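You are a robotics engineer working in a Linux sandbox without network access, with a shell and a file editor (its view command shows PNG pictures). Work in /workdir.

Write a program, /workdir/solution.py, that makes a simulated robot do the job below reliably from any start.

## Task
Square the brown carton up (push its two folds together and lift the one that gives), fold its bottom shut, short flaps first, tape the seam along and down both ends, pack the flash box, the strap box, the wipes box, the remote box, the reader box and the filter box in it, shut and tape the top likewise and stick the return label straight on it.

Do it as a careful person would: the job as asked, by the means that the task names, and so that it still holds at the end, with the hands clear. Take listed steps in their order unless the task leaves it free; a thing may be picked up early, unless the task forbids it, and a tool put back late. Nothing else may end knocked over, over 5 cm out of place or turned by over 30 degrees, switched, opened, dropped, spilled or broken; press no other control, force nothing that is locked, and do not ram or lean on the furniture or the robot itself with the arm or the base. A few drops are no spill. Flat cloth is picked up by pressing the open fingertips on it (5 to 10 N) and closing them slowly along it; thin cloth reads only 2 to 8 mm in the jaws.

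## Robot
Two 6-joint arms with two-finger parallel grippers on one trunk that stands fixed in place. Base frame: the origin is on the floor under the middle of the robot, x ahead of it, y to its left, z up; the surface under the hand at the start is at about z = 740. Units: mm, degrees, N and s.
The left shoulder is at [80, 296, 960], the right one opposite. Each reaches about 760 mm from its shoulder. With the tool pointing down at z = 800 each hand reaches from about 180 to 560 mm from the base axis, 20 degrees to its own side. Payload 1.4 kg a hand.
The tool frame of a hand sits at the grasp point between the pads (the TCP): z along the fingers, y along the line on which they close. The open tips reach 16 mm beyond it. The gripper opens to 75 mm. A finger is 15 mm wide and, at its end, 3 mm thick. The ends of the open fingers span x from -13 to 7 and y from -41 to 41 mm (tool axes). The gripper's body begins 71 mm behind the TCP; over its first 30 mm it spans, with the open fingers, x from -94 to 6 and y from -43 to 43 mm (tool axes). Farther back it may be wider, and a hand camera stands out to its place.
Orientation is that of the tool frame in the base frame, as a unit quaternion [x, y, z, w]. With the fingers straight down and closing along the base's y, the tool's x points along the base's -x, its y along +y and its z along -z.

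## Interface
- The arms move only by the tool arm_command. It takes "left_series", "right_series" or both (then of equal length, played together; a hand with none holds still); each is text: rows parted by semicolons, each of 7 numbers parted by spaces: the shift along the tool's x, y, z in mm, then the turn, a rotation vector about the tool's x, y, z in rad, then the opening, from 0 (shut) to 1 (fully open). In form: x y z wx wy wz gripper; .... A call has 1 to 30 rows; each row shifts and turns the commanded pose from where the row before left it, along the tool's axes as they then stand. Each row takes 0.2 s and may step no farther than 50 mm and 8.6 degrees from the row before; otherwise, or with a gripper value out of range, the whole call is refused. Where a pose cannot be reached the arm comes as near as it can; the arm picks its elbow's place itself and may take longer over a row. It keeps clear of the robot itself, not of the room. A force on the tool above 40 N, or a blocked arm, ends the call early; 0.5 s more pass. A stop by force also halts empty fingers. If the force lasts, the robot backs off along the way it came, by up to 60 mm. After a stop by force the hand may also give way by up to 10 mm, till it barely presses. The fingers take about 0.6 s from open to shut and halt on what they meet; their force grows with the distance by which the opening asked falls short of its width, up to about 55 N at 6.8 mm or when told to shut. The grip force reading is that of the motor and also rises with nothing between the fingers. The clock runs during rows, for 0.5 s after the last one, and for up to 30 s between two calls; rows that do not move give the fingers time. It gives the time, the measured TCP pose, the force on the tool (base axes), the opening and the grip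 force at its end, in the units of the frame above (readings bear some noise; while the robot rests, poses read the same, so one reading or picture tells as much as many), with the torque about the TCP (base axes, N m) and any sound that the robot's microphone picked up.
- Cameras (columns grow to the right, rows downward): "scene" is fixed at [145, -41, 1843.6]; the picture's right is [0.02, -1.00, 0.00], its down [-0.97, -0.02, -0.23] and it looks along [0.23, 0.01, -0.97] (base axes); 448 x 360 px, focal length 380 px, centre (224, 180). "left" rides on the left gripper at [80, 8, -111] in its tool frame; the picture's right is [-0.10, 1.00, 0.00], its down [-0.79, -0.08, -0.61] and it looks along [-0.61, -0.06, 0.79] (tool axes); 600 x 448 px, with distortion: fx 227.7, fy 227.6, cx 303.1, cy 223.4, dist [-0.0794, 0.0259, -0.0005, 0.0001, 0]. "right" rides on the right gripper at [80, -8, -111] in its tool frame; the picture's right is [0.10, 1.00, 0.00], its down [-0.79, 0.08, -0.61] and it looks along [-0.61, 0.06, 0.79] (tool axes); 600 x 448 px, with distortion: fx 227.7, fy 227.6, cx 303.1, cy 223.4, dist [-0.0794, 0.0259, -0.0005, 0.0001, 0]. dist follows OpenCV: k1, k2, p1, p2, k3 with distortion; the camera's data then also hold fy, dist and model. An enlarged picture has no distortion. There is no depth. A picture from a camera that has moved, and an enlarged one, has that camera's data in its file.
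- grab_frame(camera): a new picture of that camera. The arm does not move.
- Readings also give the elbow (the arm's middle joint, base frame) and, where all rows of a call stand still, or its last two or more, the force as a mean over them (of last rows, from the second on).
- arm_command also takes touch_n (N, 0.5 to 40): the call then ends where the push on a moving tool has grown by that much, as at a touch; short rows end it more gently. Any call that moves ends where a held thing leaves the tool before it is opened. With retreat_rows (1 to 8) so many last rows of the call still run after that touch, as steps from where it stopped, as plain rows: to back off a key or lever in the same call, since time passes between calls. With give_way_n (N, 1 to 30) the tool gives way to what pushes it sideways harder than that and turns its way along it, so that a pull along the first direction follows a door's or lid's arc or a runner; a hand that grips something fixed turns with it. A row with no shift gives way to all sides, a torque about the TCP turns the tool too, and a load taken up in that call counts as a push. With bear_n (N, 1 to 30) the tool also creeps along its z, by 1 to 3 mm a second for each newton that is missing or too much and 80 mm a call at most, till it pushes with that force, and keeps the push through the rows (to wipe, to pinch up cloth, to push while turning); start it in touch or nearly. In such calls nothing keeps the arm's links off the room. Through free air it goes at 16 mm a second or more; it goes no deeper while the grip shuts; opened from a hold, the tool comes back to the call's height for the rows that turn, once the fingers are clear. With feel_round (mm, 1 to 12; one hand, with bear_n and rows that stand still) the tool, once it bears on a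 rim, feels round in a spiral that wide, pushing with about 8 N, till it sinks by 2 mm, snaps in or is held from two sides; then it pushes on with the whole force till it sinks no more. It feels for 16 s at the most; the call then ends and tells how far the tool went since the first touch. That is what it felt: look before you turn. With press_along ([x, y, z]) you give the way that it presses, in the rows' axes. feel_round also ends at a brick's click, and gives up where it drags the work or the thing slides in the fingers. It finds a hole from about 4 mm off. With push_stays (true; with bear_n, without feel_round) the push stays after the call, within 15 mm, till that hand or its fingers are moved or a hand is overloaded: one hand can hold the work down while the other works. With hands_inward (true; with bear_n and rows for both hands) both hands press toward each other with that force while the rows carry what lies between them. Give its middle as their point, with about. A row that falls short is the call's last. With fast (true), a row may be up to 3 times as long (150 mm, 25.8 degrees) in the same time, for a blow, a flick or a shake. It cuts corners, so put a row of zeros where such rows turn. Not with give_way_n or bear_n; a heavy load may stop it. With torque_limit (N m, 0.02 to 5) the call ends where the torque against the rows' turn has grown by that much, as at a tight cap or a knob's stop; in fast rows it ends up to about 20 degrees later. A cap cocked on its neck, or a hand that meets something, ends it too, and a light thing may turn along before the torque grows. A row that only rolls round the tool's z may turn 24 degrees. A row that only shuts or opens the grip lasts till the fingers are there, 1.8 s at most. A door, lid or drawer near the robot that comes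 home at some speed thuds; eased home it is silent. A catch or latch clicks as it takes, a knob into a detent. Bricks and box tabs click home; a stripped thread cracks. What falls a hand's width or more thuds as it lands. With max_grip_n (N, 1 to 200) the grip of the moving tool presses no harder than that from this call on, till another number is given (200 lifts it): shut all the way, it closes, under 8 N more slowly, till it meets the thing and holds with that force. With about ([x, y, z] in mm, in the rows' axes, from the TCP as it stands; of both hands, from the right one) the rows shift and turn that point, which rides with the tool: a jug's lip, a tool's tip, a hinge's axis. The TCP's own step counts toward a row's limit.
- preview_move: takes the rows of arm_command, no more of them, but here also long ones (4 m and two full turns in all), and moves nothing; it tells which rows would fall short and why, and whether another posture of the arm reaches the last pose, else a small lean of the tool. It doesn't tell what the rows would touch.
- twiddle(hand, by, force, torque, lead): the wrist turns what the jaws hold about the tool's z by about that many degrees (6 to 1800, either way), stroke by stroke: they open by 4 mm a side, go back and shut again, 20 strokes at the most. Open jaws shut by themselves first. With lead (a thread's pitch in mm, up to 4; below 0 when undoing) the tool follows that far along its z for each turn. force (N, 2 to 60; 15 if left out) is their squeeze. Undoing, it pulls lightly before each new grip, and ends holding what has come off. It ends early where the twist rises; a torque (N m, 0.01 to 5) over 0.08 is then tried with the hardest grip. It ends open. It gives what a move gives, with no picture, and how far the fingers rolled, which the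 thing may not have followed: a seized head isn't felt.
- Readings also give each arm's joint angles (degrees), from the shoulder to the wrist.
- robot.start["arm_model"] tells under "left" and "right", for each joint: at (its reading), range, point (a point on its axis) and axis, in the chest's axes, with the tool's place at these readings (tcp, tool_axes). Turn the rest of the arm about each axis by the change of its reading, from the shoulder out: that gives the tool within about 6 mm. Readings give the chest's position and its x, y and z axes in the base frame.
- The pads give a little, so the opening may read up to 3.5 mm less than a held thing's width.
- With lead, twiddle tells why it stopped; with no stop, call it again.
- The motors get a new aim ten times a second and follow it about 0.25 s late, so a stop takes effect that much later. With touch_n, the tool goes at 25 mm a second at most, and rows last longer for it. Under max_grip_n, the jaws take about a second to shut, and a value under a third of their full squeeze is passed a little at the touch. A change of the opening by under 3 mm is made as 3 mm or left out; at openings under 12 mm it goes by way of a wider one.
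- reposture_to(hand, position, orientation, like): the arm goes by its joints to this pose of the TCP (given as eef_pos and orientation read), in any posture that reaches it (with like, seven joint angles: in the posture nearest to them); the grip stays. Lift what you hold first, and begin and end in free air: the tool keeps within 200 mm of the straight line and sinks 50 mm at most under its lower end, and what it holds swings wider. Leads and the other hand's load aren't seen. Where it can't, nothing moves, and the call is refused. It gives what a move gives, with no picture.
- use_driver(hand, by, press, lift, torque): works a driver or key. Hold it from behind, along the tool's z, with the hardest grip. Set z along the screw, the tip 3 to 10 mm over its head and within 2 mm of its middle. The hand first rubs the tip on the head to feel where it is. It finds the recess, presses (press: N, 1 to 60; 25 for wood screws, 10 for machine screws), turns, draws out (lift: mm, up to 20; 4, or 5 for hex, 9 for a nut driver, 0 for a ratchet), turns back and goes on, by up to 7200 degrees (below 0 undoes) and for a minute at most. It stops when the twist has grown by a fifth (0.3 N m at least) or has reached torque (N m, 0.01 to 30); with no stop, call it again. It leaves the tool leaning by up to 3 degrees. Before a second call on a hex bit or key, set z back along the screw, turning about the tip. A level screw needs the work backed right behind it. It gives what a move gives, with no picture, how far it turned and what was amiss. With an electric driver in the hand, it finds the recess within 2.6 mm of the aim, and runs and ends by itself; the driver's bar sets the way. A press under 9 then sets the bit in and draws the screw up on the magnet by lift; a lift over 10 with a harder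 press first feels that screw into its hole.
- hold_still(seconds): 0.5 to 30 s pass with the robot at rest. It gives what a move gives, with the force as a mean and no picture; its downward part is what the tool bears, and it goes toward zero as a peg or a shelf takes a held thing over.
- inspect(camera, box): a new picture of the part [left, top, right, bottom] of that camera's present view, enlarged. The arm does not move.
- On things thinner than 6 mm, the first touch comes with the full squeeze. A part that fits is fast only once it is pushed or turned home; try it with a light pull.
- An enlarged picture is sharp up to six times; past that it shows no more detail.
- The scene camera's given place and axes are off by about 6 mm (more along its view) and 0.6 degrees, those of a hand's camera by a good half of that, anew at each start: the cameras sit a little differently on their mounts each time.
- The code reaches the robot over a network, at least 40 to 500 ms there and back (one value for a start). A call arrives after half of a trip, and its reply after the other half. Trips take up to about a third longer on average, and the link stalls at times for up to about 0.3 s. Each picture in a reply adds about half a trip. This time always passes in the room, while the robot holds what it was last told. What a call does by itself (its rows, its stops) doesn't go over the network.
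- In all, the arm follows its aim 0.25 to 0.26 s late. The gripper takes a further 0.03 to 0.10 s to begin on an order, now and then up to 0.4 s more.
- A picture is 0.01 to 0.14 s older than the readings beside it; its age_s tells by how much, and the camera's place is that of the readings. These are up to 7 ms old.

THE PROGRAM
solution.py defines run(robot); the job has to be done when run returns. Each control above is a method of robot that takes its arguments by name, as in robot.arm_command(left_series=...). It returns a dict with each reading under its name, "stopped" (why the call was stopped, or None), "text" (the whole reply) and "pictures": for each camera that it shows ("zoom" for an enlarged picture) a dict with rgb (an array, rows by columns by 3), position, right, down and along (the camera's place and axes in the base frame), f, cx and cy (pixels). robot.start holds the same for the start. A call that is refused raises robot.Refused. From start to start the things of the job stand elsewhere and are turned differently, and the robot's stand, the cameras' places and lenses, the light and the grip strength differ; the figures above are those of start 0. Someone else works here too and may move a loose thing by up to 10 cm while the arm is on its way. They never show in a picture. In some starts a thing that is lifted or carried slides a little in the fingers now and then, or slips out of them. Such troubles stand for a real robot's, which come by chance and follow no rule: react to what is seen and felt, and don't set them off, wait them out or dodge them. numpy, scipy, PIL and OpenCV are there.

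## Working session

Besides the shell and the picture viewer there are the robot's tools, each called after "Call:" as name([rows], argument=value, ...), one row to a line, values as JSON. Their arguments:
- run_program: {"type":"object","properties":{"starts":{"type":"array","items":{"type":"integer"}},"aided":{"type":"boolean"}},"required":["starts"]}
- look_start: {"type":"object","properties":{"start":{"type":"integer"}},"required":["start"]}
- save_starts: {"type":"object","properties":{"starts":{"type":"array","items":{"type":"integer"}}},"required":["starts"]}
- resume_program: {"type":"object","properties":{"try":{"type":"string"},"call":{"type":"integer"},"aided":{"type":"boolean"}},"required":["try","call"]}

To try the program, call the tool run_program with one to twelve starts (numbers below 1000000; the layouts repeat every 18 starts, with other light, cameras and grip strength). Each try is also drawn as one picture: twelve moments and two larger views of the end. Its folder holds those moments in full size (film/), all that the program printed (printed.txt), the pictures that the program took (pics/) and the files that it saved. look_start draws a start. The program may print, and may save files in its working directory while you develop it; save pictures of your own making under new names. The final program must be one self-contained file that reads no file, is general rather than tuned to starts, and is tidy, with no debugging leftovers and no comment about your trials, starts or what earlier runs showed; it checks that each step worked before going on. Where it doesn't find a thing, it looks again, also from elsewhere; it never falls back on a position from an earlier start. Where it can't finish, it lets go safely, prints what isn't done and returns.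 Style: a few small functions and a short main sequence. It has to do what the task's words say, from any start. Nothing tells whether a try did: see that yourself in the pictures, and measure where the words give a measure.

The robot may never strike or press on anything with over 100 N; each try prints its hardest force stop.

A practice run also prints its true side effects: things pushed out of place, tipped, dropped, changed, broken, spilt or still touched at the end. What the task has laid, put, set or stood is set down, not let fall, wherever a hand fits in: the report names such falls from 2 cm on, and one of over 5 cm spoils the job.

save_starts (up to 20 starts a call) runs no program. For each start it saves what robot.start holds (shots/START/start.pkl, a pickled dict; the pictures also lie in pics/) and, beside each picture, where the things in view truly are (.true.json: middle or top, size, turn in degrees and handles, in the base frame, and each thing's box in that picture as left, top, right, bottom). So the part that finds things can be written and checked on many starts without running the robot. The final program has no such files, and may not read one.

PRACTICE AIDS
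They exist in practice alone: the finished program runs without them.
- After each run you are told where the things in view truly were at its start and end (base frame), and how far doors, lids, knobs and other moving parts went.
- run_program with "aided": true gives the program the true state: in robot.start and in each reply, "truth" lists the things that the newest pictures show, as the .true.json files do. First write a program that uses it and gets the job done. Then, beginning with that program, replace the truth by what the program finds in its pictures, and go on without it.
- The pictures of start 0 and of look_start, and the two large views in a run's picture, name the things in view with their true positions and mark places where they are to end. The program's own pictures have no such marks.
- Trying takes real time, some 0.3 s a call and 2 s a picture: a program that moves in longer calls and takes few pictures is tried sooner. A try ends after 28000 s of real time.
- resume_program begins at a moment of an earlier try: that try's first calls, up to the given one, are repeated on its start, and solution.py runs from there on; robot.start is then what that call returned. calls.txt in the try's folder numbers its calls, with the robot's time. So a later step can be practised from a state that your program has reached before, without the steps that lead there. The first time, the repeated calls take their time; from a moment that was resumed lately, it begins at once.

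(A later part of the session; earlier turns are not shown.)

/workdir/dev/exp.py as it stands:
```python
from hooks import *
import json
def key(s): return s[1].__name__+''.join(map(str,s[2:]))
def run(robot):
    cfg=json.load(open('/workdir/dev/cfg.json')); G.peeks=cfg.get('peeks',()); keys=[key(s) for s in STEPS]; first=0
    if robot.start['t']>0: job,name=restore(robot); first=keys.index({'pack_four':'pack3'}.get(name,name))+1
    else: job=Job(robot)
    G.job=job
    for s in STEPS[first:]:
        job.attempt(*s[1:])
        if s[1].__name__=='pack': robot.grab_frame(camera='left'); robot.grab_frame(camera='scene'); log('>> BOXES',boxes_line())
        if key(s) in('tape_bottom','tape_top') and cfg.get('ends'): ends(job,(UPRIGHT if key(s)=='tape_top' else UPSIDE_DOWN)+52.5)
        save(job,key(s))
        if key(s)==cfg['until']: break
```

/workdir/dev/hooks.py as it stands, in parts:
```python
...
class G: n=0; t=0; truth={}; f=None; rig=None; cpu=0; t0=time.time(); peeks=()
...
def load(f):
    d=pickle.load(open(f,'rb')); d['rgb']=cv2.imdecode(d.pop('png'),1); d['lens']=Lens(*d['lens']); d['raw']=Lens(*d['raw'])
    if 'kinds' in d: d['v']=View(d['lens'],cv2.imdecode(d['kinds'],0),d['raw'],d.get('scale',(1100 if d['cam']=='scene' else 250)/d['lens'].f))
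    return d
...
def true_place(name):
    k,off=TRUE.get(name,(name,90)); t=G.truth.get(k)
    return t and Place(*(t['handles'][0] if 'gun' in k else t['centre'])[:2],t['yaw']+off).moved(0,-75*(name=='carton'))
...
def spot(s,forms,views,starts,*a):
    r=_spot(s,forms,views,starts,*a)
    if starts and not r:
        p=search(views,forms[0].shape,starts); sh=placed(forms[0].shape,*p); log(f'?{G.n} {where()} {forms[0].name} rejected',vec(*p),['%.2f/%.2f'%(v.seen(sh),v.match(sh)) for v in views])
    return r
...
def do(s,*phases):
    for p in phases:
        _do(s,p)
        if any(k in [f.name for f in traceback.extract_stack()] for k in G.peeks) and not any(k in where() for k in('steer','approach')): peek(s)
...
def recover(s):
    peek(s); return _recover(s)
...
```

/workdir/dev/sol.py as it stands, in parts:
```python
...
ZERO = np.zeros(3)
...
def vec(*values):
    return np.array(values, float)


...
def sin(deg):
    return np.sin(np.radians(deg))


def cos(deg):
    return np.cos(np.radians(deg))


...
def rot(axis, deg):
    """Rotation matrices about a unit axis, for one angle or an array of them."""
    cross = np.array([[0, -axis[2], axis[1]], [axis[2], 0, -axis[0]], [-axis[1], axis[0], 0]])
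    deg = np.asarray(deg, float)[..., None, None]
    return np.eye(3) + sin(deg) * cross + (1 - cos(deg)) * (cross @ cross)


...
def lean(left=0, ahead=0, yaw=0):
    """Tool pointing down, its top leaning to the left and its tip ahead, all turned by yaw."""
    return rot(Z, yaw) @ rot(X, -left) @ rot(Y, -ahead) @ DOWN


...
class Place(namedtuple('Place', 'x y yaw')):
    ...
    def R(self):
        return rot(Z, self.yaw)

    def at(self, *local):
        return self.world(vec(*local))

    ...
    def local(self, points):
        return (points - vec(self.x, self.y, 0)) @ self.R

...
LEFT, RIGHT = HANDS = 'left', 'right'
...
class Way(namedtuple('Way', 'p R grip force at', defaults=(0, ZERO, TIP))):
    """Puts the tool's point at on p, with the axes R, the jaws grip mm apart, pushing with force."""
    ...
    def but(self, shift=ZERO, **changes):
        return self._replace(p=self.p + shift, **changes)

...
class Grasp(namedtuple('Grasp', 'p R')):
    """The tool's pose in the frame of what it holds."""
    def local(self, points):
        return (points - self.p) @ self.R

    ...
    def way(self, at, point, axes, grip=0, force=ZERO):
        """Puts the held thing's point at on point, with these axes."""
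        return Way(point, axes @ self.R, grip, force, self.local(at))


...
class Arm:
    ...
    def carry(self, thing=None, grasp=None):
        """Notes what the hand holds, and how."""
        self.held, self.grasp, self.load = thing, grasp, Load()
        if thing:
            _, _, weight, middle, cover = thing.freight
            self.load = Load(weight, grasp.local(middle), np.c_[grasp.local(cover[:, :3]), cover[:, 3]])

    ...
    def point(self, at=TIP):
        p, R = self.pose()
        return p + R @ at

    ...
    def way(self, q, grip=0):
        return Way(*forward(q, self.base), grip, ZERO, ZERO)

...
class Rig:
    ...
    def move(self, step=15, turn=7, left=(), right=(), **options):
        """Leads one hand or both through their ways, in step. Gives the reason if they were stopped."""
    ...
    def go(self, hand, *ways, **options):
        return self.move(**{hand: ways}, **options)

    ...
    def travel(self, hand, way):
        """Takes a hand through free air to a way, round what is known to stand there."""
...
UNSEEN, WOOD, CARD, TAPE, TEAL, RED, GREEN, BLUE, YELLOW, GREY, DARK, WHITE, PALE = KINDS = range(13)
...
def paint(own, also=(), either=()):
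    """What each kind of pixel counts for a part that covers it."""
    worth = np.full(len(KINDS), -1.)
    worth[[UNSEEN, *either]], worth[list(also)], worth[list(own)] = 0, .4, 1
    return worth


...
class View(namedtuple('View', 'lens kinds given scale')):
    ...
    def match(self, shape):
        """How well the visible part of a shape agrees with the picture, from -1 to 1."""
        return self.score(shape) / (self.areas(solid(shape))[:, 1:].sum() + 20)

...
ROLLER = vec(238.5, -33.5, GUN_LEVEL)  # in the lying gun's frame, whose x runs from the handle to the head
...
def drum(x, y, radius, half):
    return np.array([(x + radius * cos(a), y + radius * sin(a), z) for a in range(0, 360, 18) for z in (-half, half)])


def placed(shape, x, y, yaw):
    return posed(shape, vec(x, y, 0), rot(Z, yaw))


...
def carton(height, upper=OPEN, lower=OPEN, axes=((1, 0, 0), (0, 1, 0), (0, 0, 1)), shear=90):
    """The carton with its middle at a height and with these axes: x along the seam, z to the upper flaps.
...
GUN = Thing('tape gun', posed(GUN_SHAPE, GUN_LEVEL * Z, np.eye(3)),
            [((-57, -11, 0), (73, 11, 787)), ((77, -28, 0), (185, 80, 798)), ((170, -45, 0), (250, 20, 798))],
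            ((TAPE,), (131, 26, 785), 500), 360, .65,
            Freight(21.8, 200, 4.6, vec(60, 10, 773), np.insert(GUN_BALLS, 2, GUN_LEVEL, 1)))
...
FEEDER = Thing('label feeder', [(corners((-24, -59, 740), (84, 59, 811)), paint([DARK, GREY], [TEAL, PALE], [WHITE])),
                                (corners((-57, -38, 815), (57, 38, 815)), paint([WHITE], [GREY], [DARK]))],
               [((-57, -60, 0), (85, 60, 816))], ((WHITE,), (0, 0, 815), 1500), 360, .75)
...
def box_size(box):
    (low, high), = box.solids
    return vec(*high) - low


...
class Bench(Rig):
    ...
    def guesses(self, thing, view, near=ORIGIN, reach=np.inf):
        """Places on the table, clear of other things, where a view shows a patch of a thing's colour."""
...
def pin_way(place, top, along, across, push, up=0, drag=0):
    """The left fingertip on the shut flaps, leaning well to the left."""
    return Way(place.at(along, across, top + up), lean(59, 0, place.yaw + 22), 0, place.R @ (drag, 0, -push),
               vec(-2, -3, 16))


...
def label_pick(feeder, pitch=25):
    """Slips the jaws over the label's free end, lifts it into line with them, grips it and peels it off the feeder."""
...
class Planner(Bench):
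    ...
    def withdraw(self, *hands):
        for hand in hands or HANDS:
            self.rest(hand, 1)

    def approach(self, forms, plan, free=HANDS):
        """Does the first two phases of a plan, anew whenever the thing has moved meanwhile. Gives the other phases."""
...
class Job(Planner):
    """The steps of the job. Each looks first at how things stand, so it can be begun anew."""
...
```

```bash
cd /workdir; tools/ed <<'E'
fn('stroke','''
def stroke(place, top, grasp, play=0):
    """Rolls tape up the far end, along the seam and down the near end, and cuts it; the left hand holds the carton.

    play tells by how much the roller lags behind its readings once it has been pushed.
    """
    def gun(along, up, steep, push=0, down=0):
        axes = place.R @ rot(Y, steep) @ rot(X, 90)
        return grasp.way(ROLLER, place.at(along, 0, top + up), axes, 0, place.R @ (push, 0, -down))

    def over(along, up, steep, down=0):
        return gun(along - play * sin(steep), up - play * cos(steep), steep, 0, down)

    def pin(*numbers, **more):
        return pin_way(place, top, *numbers, **more)

    return (dict(left=[pin(-40, -14, 12)], right=[gun(158, 12, 78)]),
            dict(right=[gun(150, -15, 80), gun(140, -41, 82)]),
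            dict(step=4, left=[pin(-40, -14, 12), pin(-40, -14, 12, drag=5)],
                 right=[gun(127, -41, 82), gun(END, -41, 82, -9)]),
            dict(step=4, left=[pin(-40, -14, 12, drag=5), *5 * [pin(-40, -14, 12)]],
                 right=[gun(END, -8, 82, -9), over(124, 16, 80), over(98, 18, 76), over(98, 11.5, 76, 7),
                        over(60, 11.5, 68, 7), over(30, 11.5, 58, 7)]),
            dict(step=10, left=[pin(-40, -14, 0, 12), pin(-20, 50, 0, 12), pin(-20, 50, 12)]),
            dict(step=4, left=5 * [pin(-20, 50, 12)] + 2 * [pin(-20, 50, 20, drag=-5)],
                 right=[over(-40, 11.5, 50, 7), over(-100, 11.5, 42, 7), over(-104, 14, 42), over(-126, 14, 40),
                        gun(-126 - play / 2, -25, 38), gun(-END, -29, 38, 9), gun(-END, -56, 38, 9)]),
            dict(turn=1.5, right=[gun(-END, -56, 52, 9)]),
            dict(step=5, left=[pin(-20, 50, 12)], right=[gun(-140, -48, 52)]),
            dict(left=[pin(-20, 50, 0, 5), pin(-20, 110, 0, 70)], right=[gun(-150, -30, 52), gun(-150, 50, 50)]))
''')
sub(("def stroke(place, top, grasp, play=0):","END = 121.5  # how far the roller's axis is from the carton's middle when it rolls on an end\n\n\ndef stroke(place, top, grasp, play=0):"),
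("""        self.do(*stroke(place, height + 52.5, self.right.grasp))
""","""        self.do(*stroke(place, height + 52.5, self.right.grasp)[:3])
        play = np.clip(END - 4 - place.local(self.right.point(self.right.aim.at))[0], 0, 25)
        self.do(*stroke(place, height + 52.5, self.right.grasp, play)[3:])
"""),
("""             (drum(131, 26, 54, 25), paint([TAPE, RED], [CARD]))]""","""             (drum(131, 26, 54, 25), paint([TAPE, RED], [CARD])), (drum(131, 26, 30, 1) + 25 * Z, paint([RED], [DARK]))]"""),
("((TAPE,), (131, 26, 785), 500), 360, .65,","((RED,), (131, 26, 795), 500), 360, .5,"),
("touch_n=14","touch_n=18"),
("max(150 * sin(shear) - wide / 2 + 9.5, 8.7)","max(150 * sin(shear) - wide / 2 + 9.5, 8.3)"),
("""        self.do(*self.approach([FEEDER], label_pick))
""","""        for phase in self.approach([FEEDER], label_pick):
            self.move(**phase)
"""),
("""    return Grasp(vec(0, 0, 744 + max(box_size(box)[2] - 4, 22)), lean(0, ahead))
""","""    length, _, height = box_size(box)
    return Grasp(vec(max(length / 2 - 35, 0), 0, 744 + max(height - 4, 22)), lean(0, ahead))
"""),
("""                job.attempt(Job.recover)
""","""                job.attempt(Job.give_up)
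"""),
("""    def attempt(self, step, *arguments):
""","""    def give_up(self):
        \"\"\"Sets down what the hands hold, the label on its feeder.\"\"\"
        self.recover()
        if self.right.held:
            *_, (above,), (held,), peel = (phase[RIGHT] for phase in label_pick(self.places[FEEDER.name]))
            self.travel(RIGHT, peel[-1])
            self.right.carry()
            self.go(RIGHT, held, above, above.but(-40 * above.R[:, 2]))
            self.withdraw()

    def attempt(self, step, *arguments):
"""))
fn('box_drop','''
def box_drop(box, berth, place, grasp):
    """Lowers a box between the flaps to its berth, and leaves it there.

    The hand keeps farther ahead while its camera passes the near flap than when its body comes down to the far one.
    """
    def ways(grip):
        return [Way(place.at(min(4 + 1.6 * ahead + early, farthest), berth.across * share, z),
                    lean(-np.sign(berth.across) * berth.aside * share, max(ahead, (z - 845) / 5), place.yaw), grip,
                    ZERO, ZERO)
                for early, share, z in ((5, 0, 985), (6, 0, 865), (5, .3, 832), (0, 1, max(level + 12, 812)), (0, 1, level))]

    length, width, height = box_size(box)
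    taken, up = grasp.ahead, grasp.p[2] - 744
    ahead = np.clip(berth.ahead, taken - 8, taken + 14)
    farthest = 97 - length / 2 + grasp.p[0] - (up - height / 2) * sin(ahead - taken)
    level = berth.floor + up + 6 + length / 4 * abs(sin(ahead - taken))
    return (dict(left=ways(0)[:1]), dict(step=10, left=ways(0)[1:]), dict(left=ways(width + 8)[-1:]),
            dict(left=ways(width + 8)[-2::-1]))
''')
E
cd dev; cat > /tmp/gt.py <<'E'
from hooks import *
# the gun's search on stored whole-table pictures
for d in sorted(glob.glob('/workdir/runs/12[78]_start*')):
    j=pickle.load(open(d+'/s_prepare.pk','rb'))['job']; f=[f for f in sorted(glob.glob(d+'/p0[01]*_scene.pkl')) if 'survey' in pickle.load(open(f,'rb'))['where']][-1]
    s=load(f); G.truth=s['truth']; v=s['v']; r=j.spot([GUN],[v],j.guesses(GUN,v)); t=true_place('tape gun')
    print(d[14:],r and (vec(*r[1])-t,'%.2f'%v.match(placed(GUN.shape,*r[1]))))
E
PYTHONPATH=.:$PYTHONPATH python3 /tmp/gt.py; rm -f log.txt
```

```text
127_start21 (array([-1.9,  0.2,  1. ]), '0.78')
127_start23 (array([-12.6,   0.5,   0.8]), '0.88')
127_start30 (array([-5.3, -3.7,  0. ]), '0.83')
127_start33 (array([-15. ,  -0.1,   0.5]), '0.77')
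128_start20 (array([ 0.9, -0.3,  2. ]), '0.70')
128_start22 (array([-18.6,  -1.7,   0.2]), '0.81')
128_start24 (array([-6.1,  1.4,  1. ]), '0.83')
128_start25 (array([0.3, 0.7, 0.2]), '0.80')
128_start31 (array([-11.6,  -3.5,   0.5]), '0.82')
128_start51 (array([-8.7,  3.1,  0. ]), '0.81')
128_start57 (array([-2.4, -3.5,  0.2]), '0.87')
128_start59 (array([-7.1, -2.1,  1. ]), '0.90')
```

```bash
cd /workdir; ls; cat solution.py; cat dev/cfg.json; wc -l src/*.py; cat dev/exp_main.py; cat dev/hooks.py
```

```text
dev
pics
runs
shots
solution.py
src
start0
tools
import sys, traceback; sys.path.insert(0,'/workdir/dev')
import hooks, exp
def run(robot):
    try: exp.run(hooks.Spy(robot))
    except Exception: hooks.log('EXC',' < '.join(f'{f.name}:{f.lineno}' for f in traceback.extract_tb(sys.exc_info()[2])[:1:-1]),traceback.format_exc().strip().split('\n')[-1])
{"until":"stick_label","peeks":[],"ends":1}
  240 src/1_arm.py
  267 src/2_rig.py
  215 src/3_see.py
  131 src/4_things.py
   73 src/5_calib.py
  202 src/6_bench.py
  329 src/7_plans.py
  162 src/8_planner.py
  345 src/9_job.py
 1964 total
from hooks import *
import json
def key(s): return s[1].__name__+''.join(map(str,s[2:]))
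def run(robot):
    cfg=json.load(open('/workdir/dev/cfg.json')); G.peeks=cfg.get('peeks',()); keys=[key(s) for s in STEPS]; first=0
    if robot.start['t']>0: job,name=restore(robot); first=keys.index({'pack_four':'pack3'}.get(name,name))+1
    else: job=Job(robot)
    G.job=job
    for s in STEPS[first:]:
        job.attempt(*s[1:])
        if s[1].__name__=='pack': robot.grab_frame(camera='left'); robot.grab_frame(camera='scene'); log('>> BOXES',boxes_line())
        if key(s) in('tape_bottom','tape_top') and cfg.get('ends'): ends(job,(UPRIGHT if key(s)=='tape_top' else UPSIDE_DOWN)+52.5)
        save(job,key(s))
        if key(s)==cfg['until']: break
"""development aids: logs, saved pictures, truth"""
import pickle,sys,glob,os,time,traceback,numpy as np,cv2
import sol
from sol import *
np.set_printoptions(precision=1,suppress=True,linewidth=250)
class G: n=0; t=0; truth={}; f=None; rig=None; cpu=0; t0=time.time(); peeks=()
def log(*a):
    if G.f is None: G.f=open('log.txt','w')
    print(' '.join(str(x) for x in a).replace('[ ','[').replace('  ',' ').replace('  ',' '),file=G.f,flush=True)
class Spy:
    def __init__(s,robot): s.robot=robot; s.start=robot.start; s.Refused=robot.Refused; s.note(robot.start)
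    def note(s,r):
        G.t=r.get('t',G.t); G.last=r
        for t in r.get('truth',[]): G.truth[t['name']]=dict(t,n=G.n)
    def __getattr__(s,name):
        def f(**k):
            G.n+=1
            try: r=getattr(s.robot,name)(**k)
            except s.Refused as e: log('FAIL refused',name,where(),str(e)[:200]); raise
            s.note(r); return r
        return f
def where():
    return '/'.join([f.name for f in traceback.extract_stack() if f.filename.endswith(('sol.py','exp.py')) and f.name not in('run','play','move','go','picture','view','note','looks','<listcomp>','attempt','<lambda>','do')][-3:])
def state(rig,arms,extra=''):
    r=G.last; more={k:v for k,v in r.items() if not k.startswith(('left','right','chest','stop')) and k not in('t','text','pictures','truth')}
    more.update({k:v for k,v in r.items() if 'out of reach' in k})
    for a in arms:
        at=a.aim.at if a.aim.at.any() else TIP; p=a.point(at)
        log(f'#{G.n} t={G.t} {where()} {a.hand[0]} p{p} e{p-a.aim.tcp-a.aim.R@at} F{a.force} w{a.width} q{a.q.round().astype(int)}',(r.get('stopped') or '')[:70],more or '',extra); more=''
_play=Rig.play
def play(s,rows,options):
    for a in rows:
        q=a.solve([w for w,_ in rows[a]])-a.offsets; m=slack(q).min(-1)
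        if m.min()<0: log('LIMIT',where(),a.hand,round(m.min()),q[m.argmin()])
    r=_play(s,rows,options); state(s,rows); return r
Rig.play=play
_pic=Rig.picture
def picture(s,points,camera):
    r=_pic(s,points,camera); G.rgb=r[0]
    if 'finger_shots' in where(): dump(s,View(r[1],np.zeros(r[0].shape[:2],'uint8'),*r[2:]),camera)
    return r
Rig.picture=picture
def dump(s,v,camera):
    pickle.dump(dict(png=cv2.imencode('.png',G.rgb)[1],kinds=cv2.imencode('.png',v.kinds)[1],lens=tuple(v.lens),raw=tuple(v.given),scale=v.scale,cam=camera,where=where(),truth=dict(G.truth),n=G.n,wood=s.wood.get(camera),
        arms={h:dict(q=a.q,joints=a.joints(),width=a.width,reading=a.reading,held=a.load.balls,force=a.force) for h,a in s.arms.items()}),open(f'p{G.n:04d}_{camera}.pkl','wb'))
_view=Rig.view
def view_(s,points,camera='scene'):
    v=_view(s,points,camera); dump(s,v,camera); return v
Rig.view=view_
def load(f):
    d=pickle.load(open(f,'rb')); d['rgb']=cv2.imdecode(d.pop('png'),1); d['lens']=Lens(*d['lens']); d['raw']=Lens(*d['raw'])
    if 'kinds' in d: d['v']=View(d['lens'],cv2.imdecode(d['kinds'],0),d['raw'],d.get('scale',(1100 if d['cam']=='scene' else 250)/d['lens'].f))
    return d
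TRUE={'tray':('loan tray',90),'carton':('brown carton',90),'tape gun':('red tape gun',0),'label feeder':('return label',90)}
def true_place(name):
    k,off=TRUE.get(name,(name,90)); t=G.truth.get(k)
    return t and Place(*(t['handles'][0] if 'gun' in k else t['centre'])[:2],t['yaw']+off).moved(0,-75*(name=='carton'))
_note=Bench.note
def note(s,thing,place):
    t=true_place(thing.name); d=None if t is None else vec(place.x-t.x,place.y-t.y,wrap(place.yaw-t.yaw,180))
    log(f'@{G.n} {where()} {thing.name}',vec(*place),'' if d is None else f'off{d}'); return _note(s,thing,place)
Bench.note=note
_solve=Calibration.solve
def solve(s):
    t=time.process_time(); r=_solve(s); x=s.errors
    log('CAL %.2f'%r,len(s.sightings),len(s.misses(x)),x[:6],x[6:12],x[12:15],x[18:21],x[21:27],x[27:30],x[33:36],'cpu %.0f'%(time.process_time()-t)); return r
Calibration.solve=solve
def save(job,name):
    G.fails=0
    job.wait(); r=job.robot; job.robot=None
    pickle.dump(dict(job=job,n=G.n,truth=G.truth,name=name,key=keyof(G.last)),open(f's_{name}.pk','wb')); job.robot=r; log(f'=== {name} call {G.n} t={G.t} cpu {time.process_time():.0f} wall {time.time()-G.t0:.0f}')
def keyof(r): return vec(r['t'],*r['left_eef_pos'],*r['right_eef_pos'])
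def restore(robot):
    best=None
    for f in sorted(glob.glob('/workdir/runs/*/s_*.pk'),reverse=True):
        try: d=pickle.load(open(f,'rb'))
        except Exception: continue
        miss=norm(np.r_[d['job'].left.reading[0],d['job'].right.reading[0]]-keyof(robot.start)[1:])+(abs(d['key'][0]-robot.start['t']) if 'key' in d else .3)
        if best is None or miss<best[0]: best=miss,d,f
        if miss<.6: break
    miss,d,f=best; log('RESTORED',f,'miss %.1f'%miss); job=d['job']; job.robot=robot; G.n=d['n']; G.truth=d['truth']
    if 'key' not in d and d['name'] in('prepare','turn_gun'): job.note(FLAT,job.places['carton'].moved(0,-75))
    for a in job.arms.values():
        a.read(robot.start)
        if not hasattr(a,'held'): a.carry()
        if not hasattr(a,'unsure'): a.unsure=True
    job.heard=''
    return job,d['name']
def shots(run,start=None,cam='*'):
    fs=glob.glob(f'/workdir/runs/{run:03d}_start{"*" if start is None else start}/p[0-9]*_{cam}.pkl')
    return sorted((load(f) for f in fs),key=lambda d:d['n'])
def montage(ims,cols=4,h=300,out='m',names=None):
    ims=[cv2.resize(i,(int(i.shape[1]*h/i.shape[0]),h),interpolation=cv2.INTER_AREA if i.shape[0]>h else cv2.INTER_CUBIC) for i in ims]; w=max(i.shape[1] for i in ims)
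    m=np.zeros((h*((len(ims)+cols-1)//cols),w*min(cols,len(ims)),3),'uint8')
    for k,i in enumerate(ims):
        m[k//cols*h:k//cols*h+h,k%cols*w:k%cols*w+i.shape[1]]=i
        if names: cv2.putText(m,str(names[k]),(k%cols*w+2,k//cols*h+12),0,.4,(0,255,255))
    cv2.imwrite(f'/workdir/pics/{out}.png',m[...,::-1])
PAL=np.array([(255,0,255),(220,200,160),(140,90,50),(255,140,0),(0,130,130),(255,0,0),(0,200,0),(0,0,255),(255,255,0),(128,128,128),(0,0,0),(255,255,255),(150,210,210)],'uint8')
def start(n): return pickle.load(open(f'/workdir/shots/{n}/start.pkl','rb'))
def draw(rgb,lens,shape,k=2):
    im=cv2.resize(rgb,None,fx=k,fy=k,interpolation=cv2.INTER_CUBIC)
    for p,_ in shape: cv2.polylines(im,[cv2.convexHull((lens.project(p)*16*k-8).astype(np.int32))],True,(0,255,255),1,cv2.LINE_AA,4)
    return im
def truth_line():
    T={k:v for k,v in G.truth.items() if v['n']>G.n-4}
    s=' '.join(''.join(w[0] for w in k.split()[2:])+'=%.0f'%v['now'] for k,v in sorted(T.items()) if 'now' in v and abs(v['now'])>2.5 and not k.endswith(('back wall','right wall')))
    c=T.get('brown carton'); i=T.get('brown carton inside')
    return s+(f" in{vec(*i['top'])} {i['yaw']}" if i else f" front{vec(*c['centre'])} {c['yaw']}" if c else '')
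def note2(s,thing,place):
    if thing.name!='carton' or thing is FLAT: return note(s,thing,place)
    log(f'@{G.n} {where()} carton',vec(*place),truth_line() if 'find' in where() else ''); return _note(s,thing,place)
Bench.note=note2
_spot=Bench.spot
def spot(s,forms,views,starts,*a):
    r=_spot(s,forms,views,starts,*a)
    if starts and not r:
        p=search(views,forms[0].shape,starts); sh=placed(forms[0].shape,*p); log(f'?{G.n} {where()} {forms[0].name} rejected',vec(*p),['%.2f/%.2f'%(v.seen(sh),v.match(sh)) for v in views])
    return r
Bench.spot=spot

def peek(job,tag=''):
    job.robot.grab_frame(camera='scene'); log('>>',tag,truth_line())
def resumed(run,st,name):
    f=f'/workdir/runs/{run:03d}_start{st}/s_{name}.pk'; open('/workdir/dev/from','w').write(f); print(f'{run:03d}_start{st}',pickle.load(open(f,'rb'))['n'])

_do=Planner.do
def do(s,*phases):
    for p in phases:
        _do(s,p)
        if any(k in [f.name for f in traceback.extract_stack()] for k in G.peeks) and not any(k in where() for k in('steer','approach')): peek(s)
Planner.do=do

def boxes_line():
    i=G.truth['brown carton inside']; P=Place(*i['top'][:2],i['yaw']).facing(G.job.places['carton'].yaw)
    return ' '.join(f"{b.name[:3]}{P.local(vec(*t['centre'])).round()}{wrap(t['yaw']+90-P.yaw,180):.0f}/{t.get('tilt')}" for b in BOXES for t in [G.truth.get(b.name)] if t and t['n']>G.n-3 and norm(P.local(vec(*t['centre']))[:2])<170)

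_recover=Planner.recover
def recover(s):
    peek(s); return _recover(s)
class Enough(Exception): pass
def failed(s,why):
    G.fails=getattr(G,'fails',0)+1
    if G.fails>3: raise Enough(why)
    Exception.__init__(s,why); log('FAIL',' < '.join(f'{f.name}:{f.lineno}' for f in traceback.extract_stack()[::-1] if f.filename.endswith('sol.py')),why)
Failed.__init__=failed
Planner.recover=recover
_check=Planner.check_grasp
def check(s,hand,*near):
    a=s.arms[hand]; g=a.grasp; _check(s,hand,*near); t=G.truth.get({"label":"return label"}.get(a.held.name) or TRUE.get(a.held.name,(a.held.name,))[0]); p,R=a.grasp.pose(*a.pose()); p0,R0=g.pose(*a.pose())
    c=vec(94,17,769) if 'gun' in a.held.name else a.held.freight.middle
    log(f'GRASP@{G.n}',a.held.name,g.local(a.grasp.p),rotvec(g.R.T@a.grasp.R),'true-was',vec(*t['centre'])-p0-R0@c,'true-now',vec(*t['centre'])-p-R@c,'tilt',t.get('tilt'),'age',G.n-t['n'])
Planner.check_grasp=check
_stays=Bench.stays
def stays(s,name,near):
    r=_stays(s,name,near)
    if not r: log(f'MOVED@{G.n}',name,true_place(name) and vec(*true_place(name)),vec(*s.places[name]))
    return r
Bench.stays=stays
View.__new__.__defaults__=(1,)
def spot2(s,forms,views,starts,*a):
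    if len(forms)>1 and starts and forms[0].name=='carton':
        log(f'%{G.n} {where()} scores',[[int(v.score(placed(f.shape,*p))) for v in views] for f in forms for p in [search(views,f.shape,starts)]])
    return spot(s,forms,views,starts,*a)
Bench.spot=spot2
def ends(job,top,tag=''):
    P=job.places['carton']
    for s in -1,1:
        pts=around(P.world(corners((s*110,-75,top-70),(s*110,75,top))),10)
        job.hand_view(RIGHT,pts,P.R@(s,-.2,.7)); cv2.imwrite(f'end{G.n:04d}{tag}_{s}.png',G.rgb[...,::-1])
    job.rest(RIGHT,1)
```

```bash
cd /workdir/dev; tools=../tools; ../tools/build; time python3 feas.py 5 6 15 2>&1 | tail -30
```

```text
5 t966 cpu31 turn_gun 274,-384,-100; square 374,-5,3; shut_bottom 266,-69,-93 !x:2,links; tape_bottom 421,34,-13; shift 417,26,21
6 t927 cpu27 turn_gun 420,-460,-119; square 418,-92,-3; shut_bottom 336,-1,-90 !x:10,links; tape_bottom 450,-32,-22; shift 434,6,18
15 t961 cpu28 turn_gun 504,-322,-80; square 413,40,1; shut_bottom 284,91,-86 !x:7,links; tape_bottom 450,23,-22; shift 409,35,23
real	1m28.110s
user	1m24.099s
sys	0m2.082s
```

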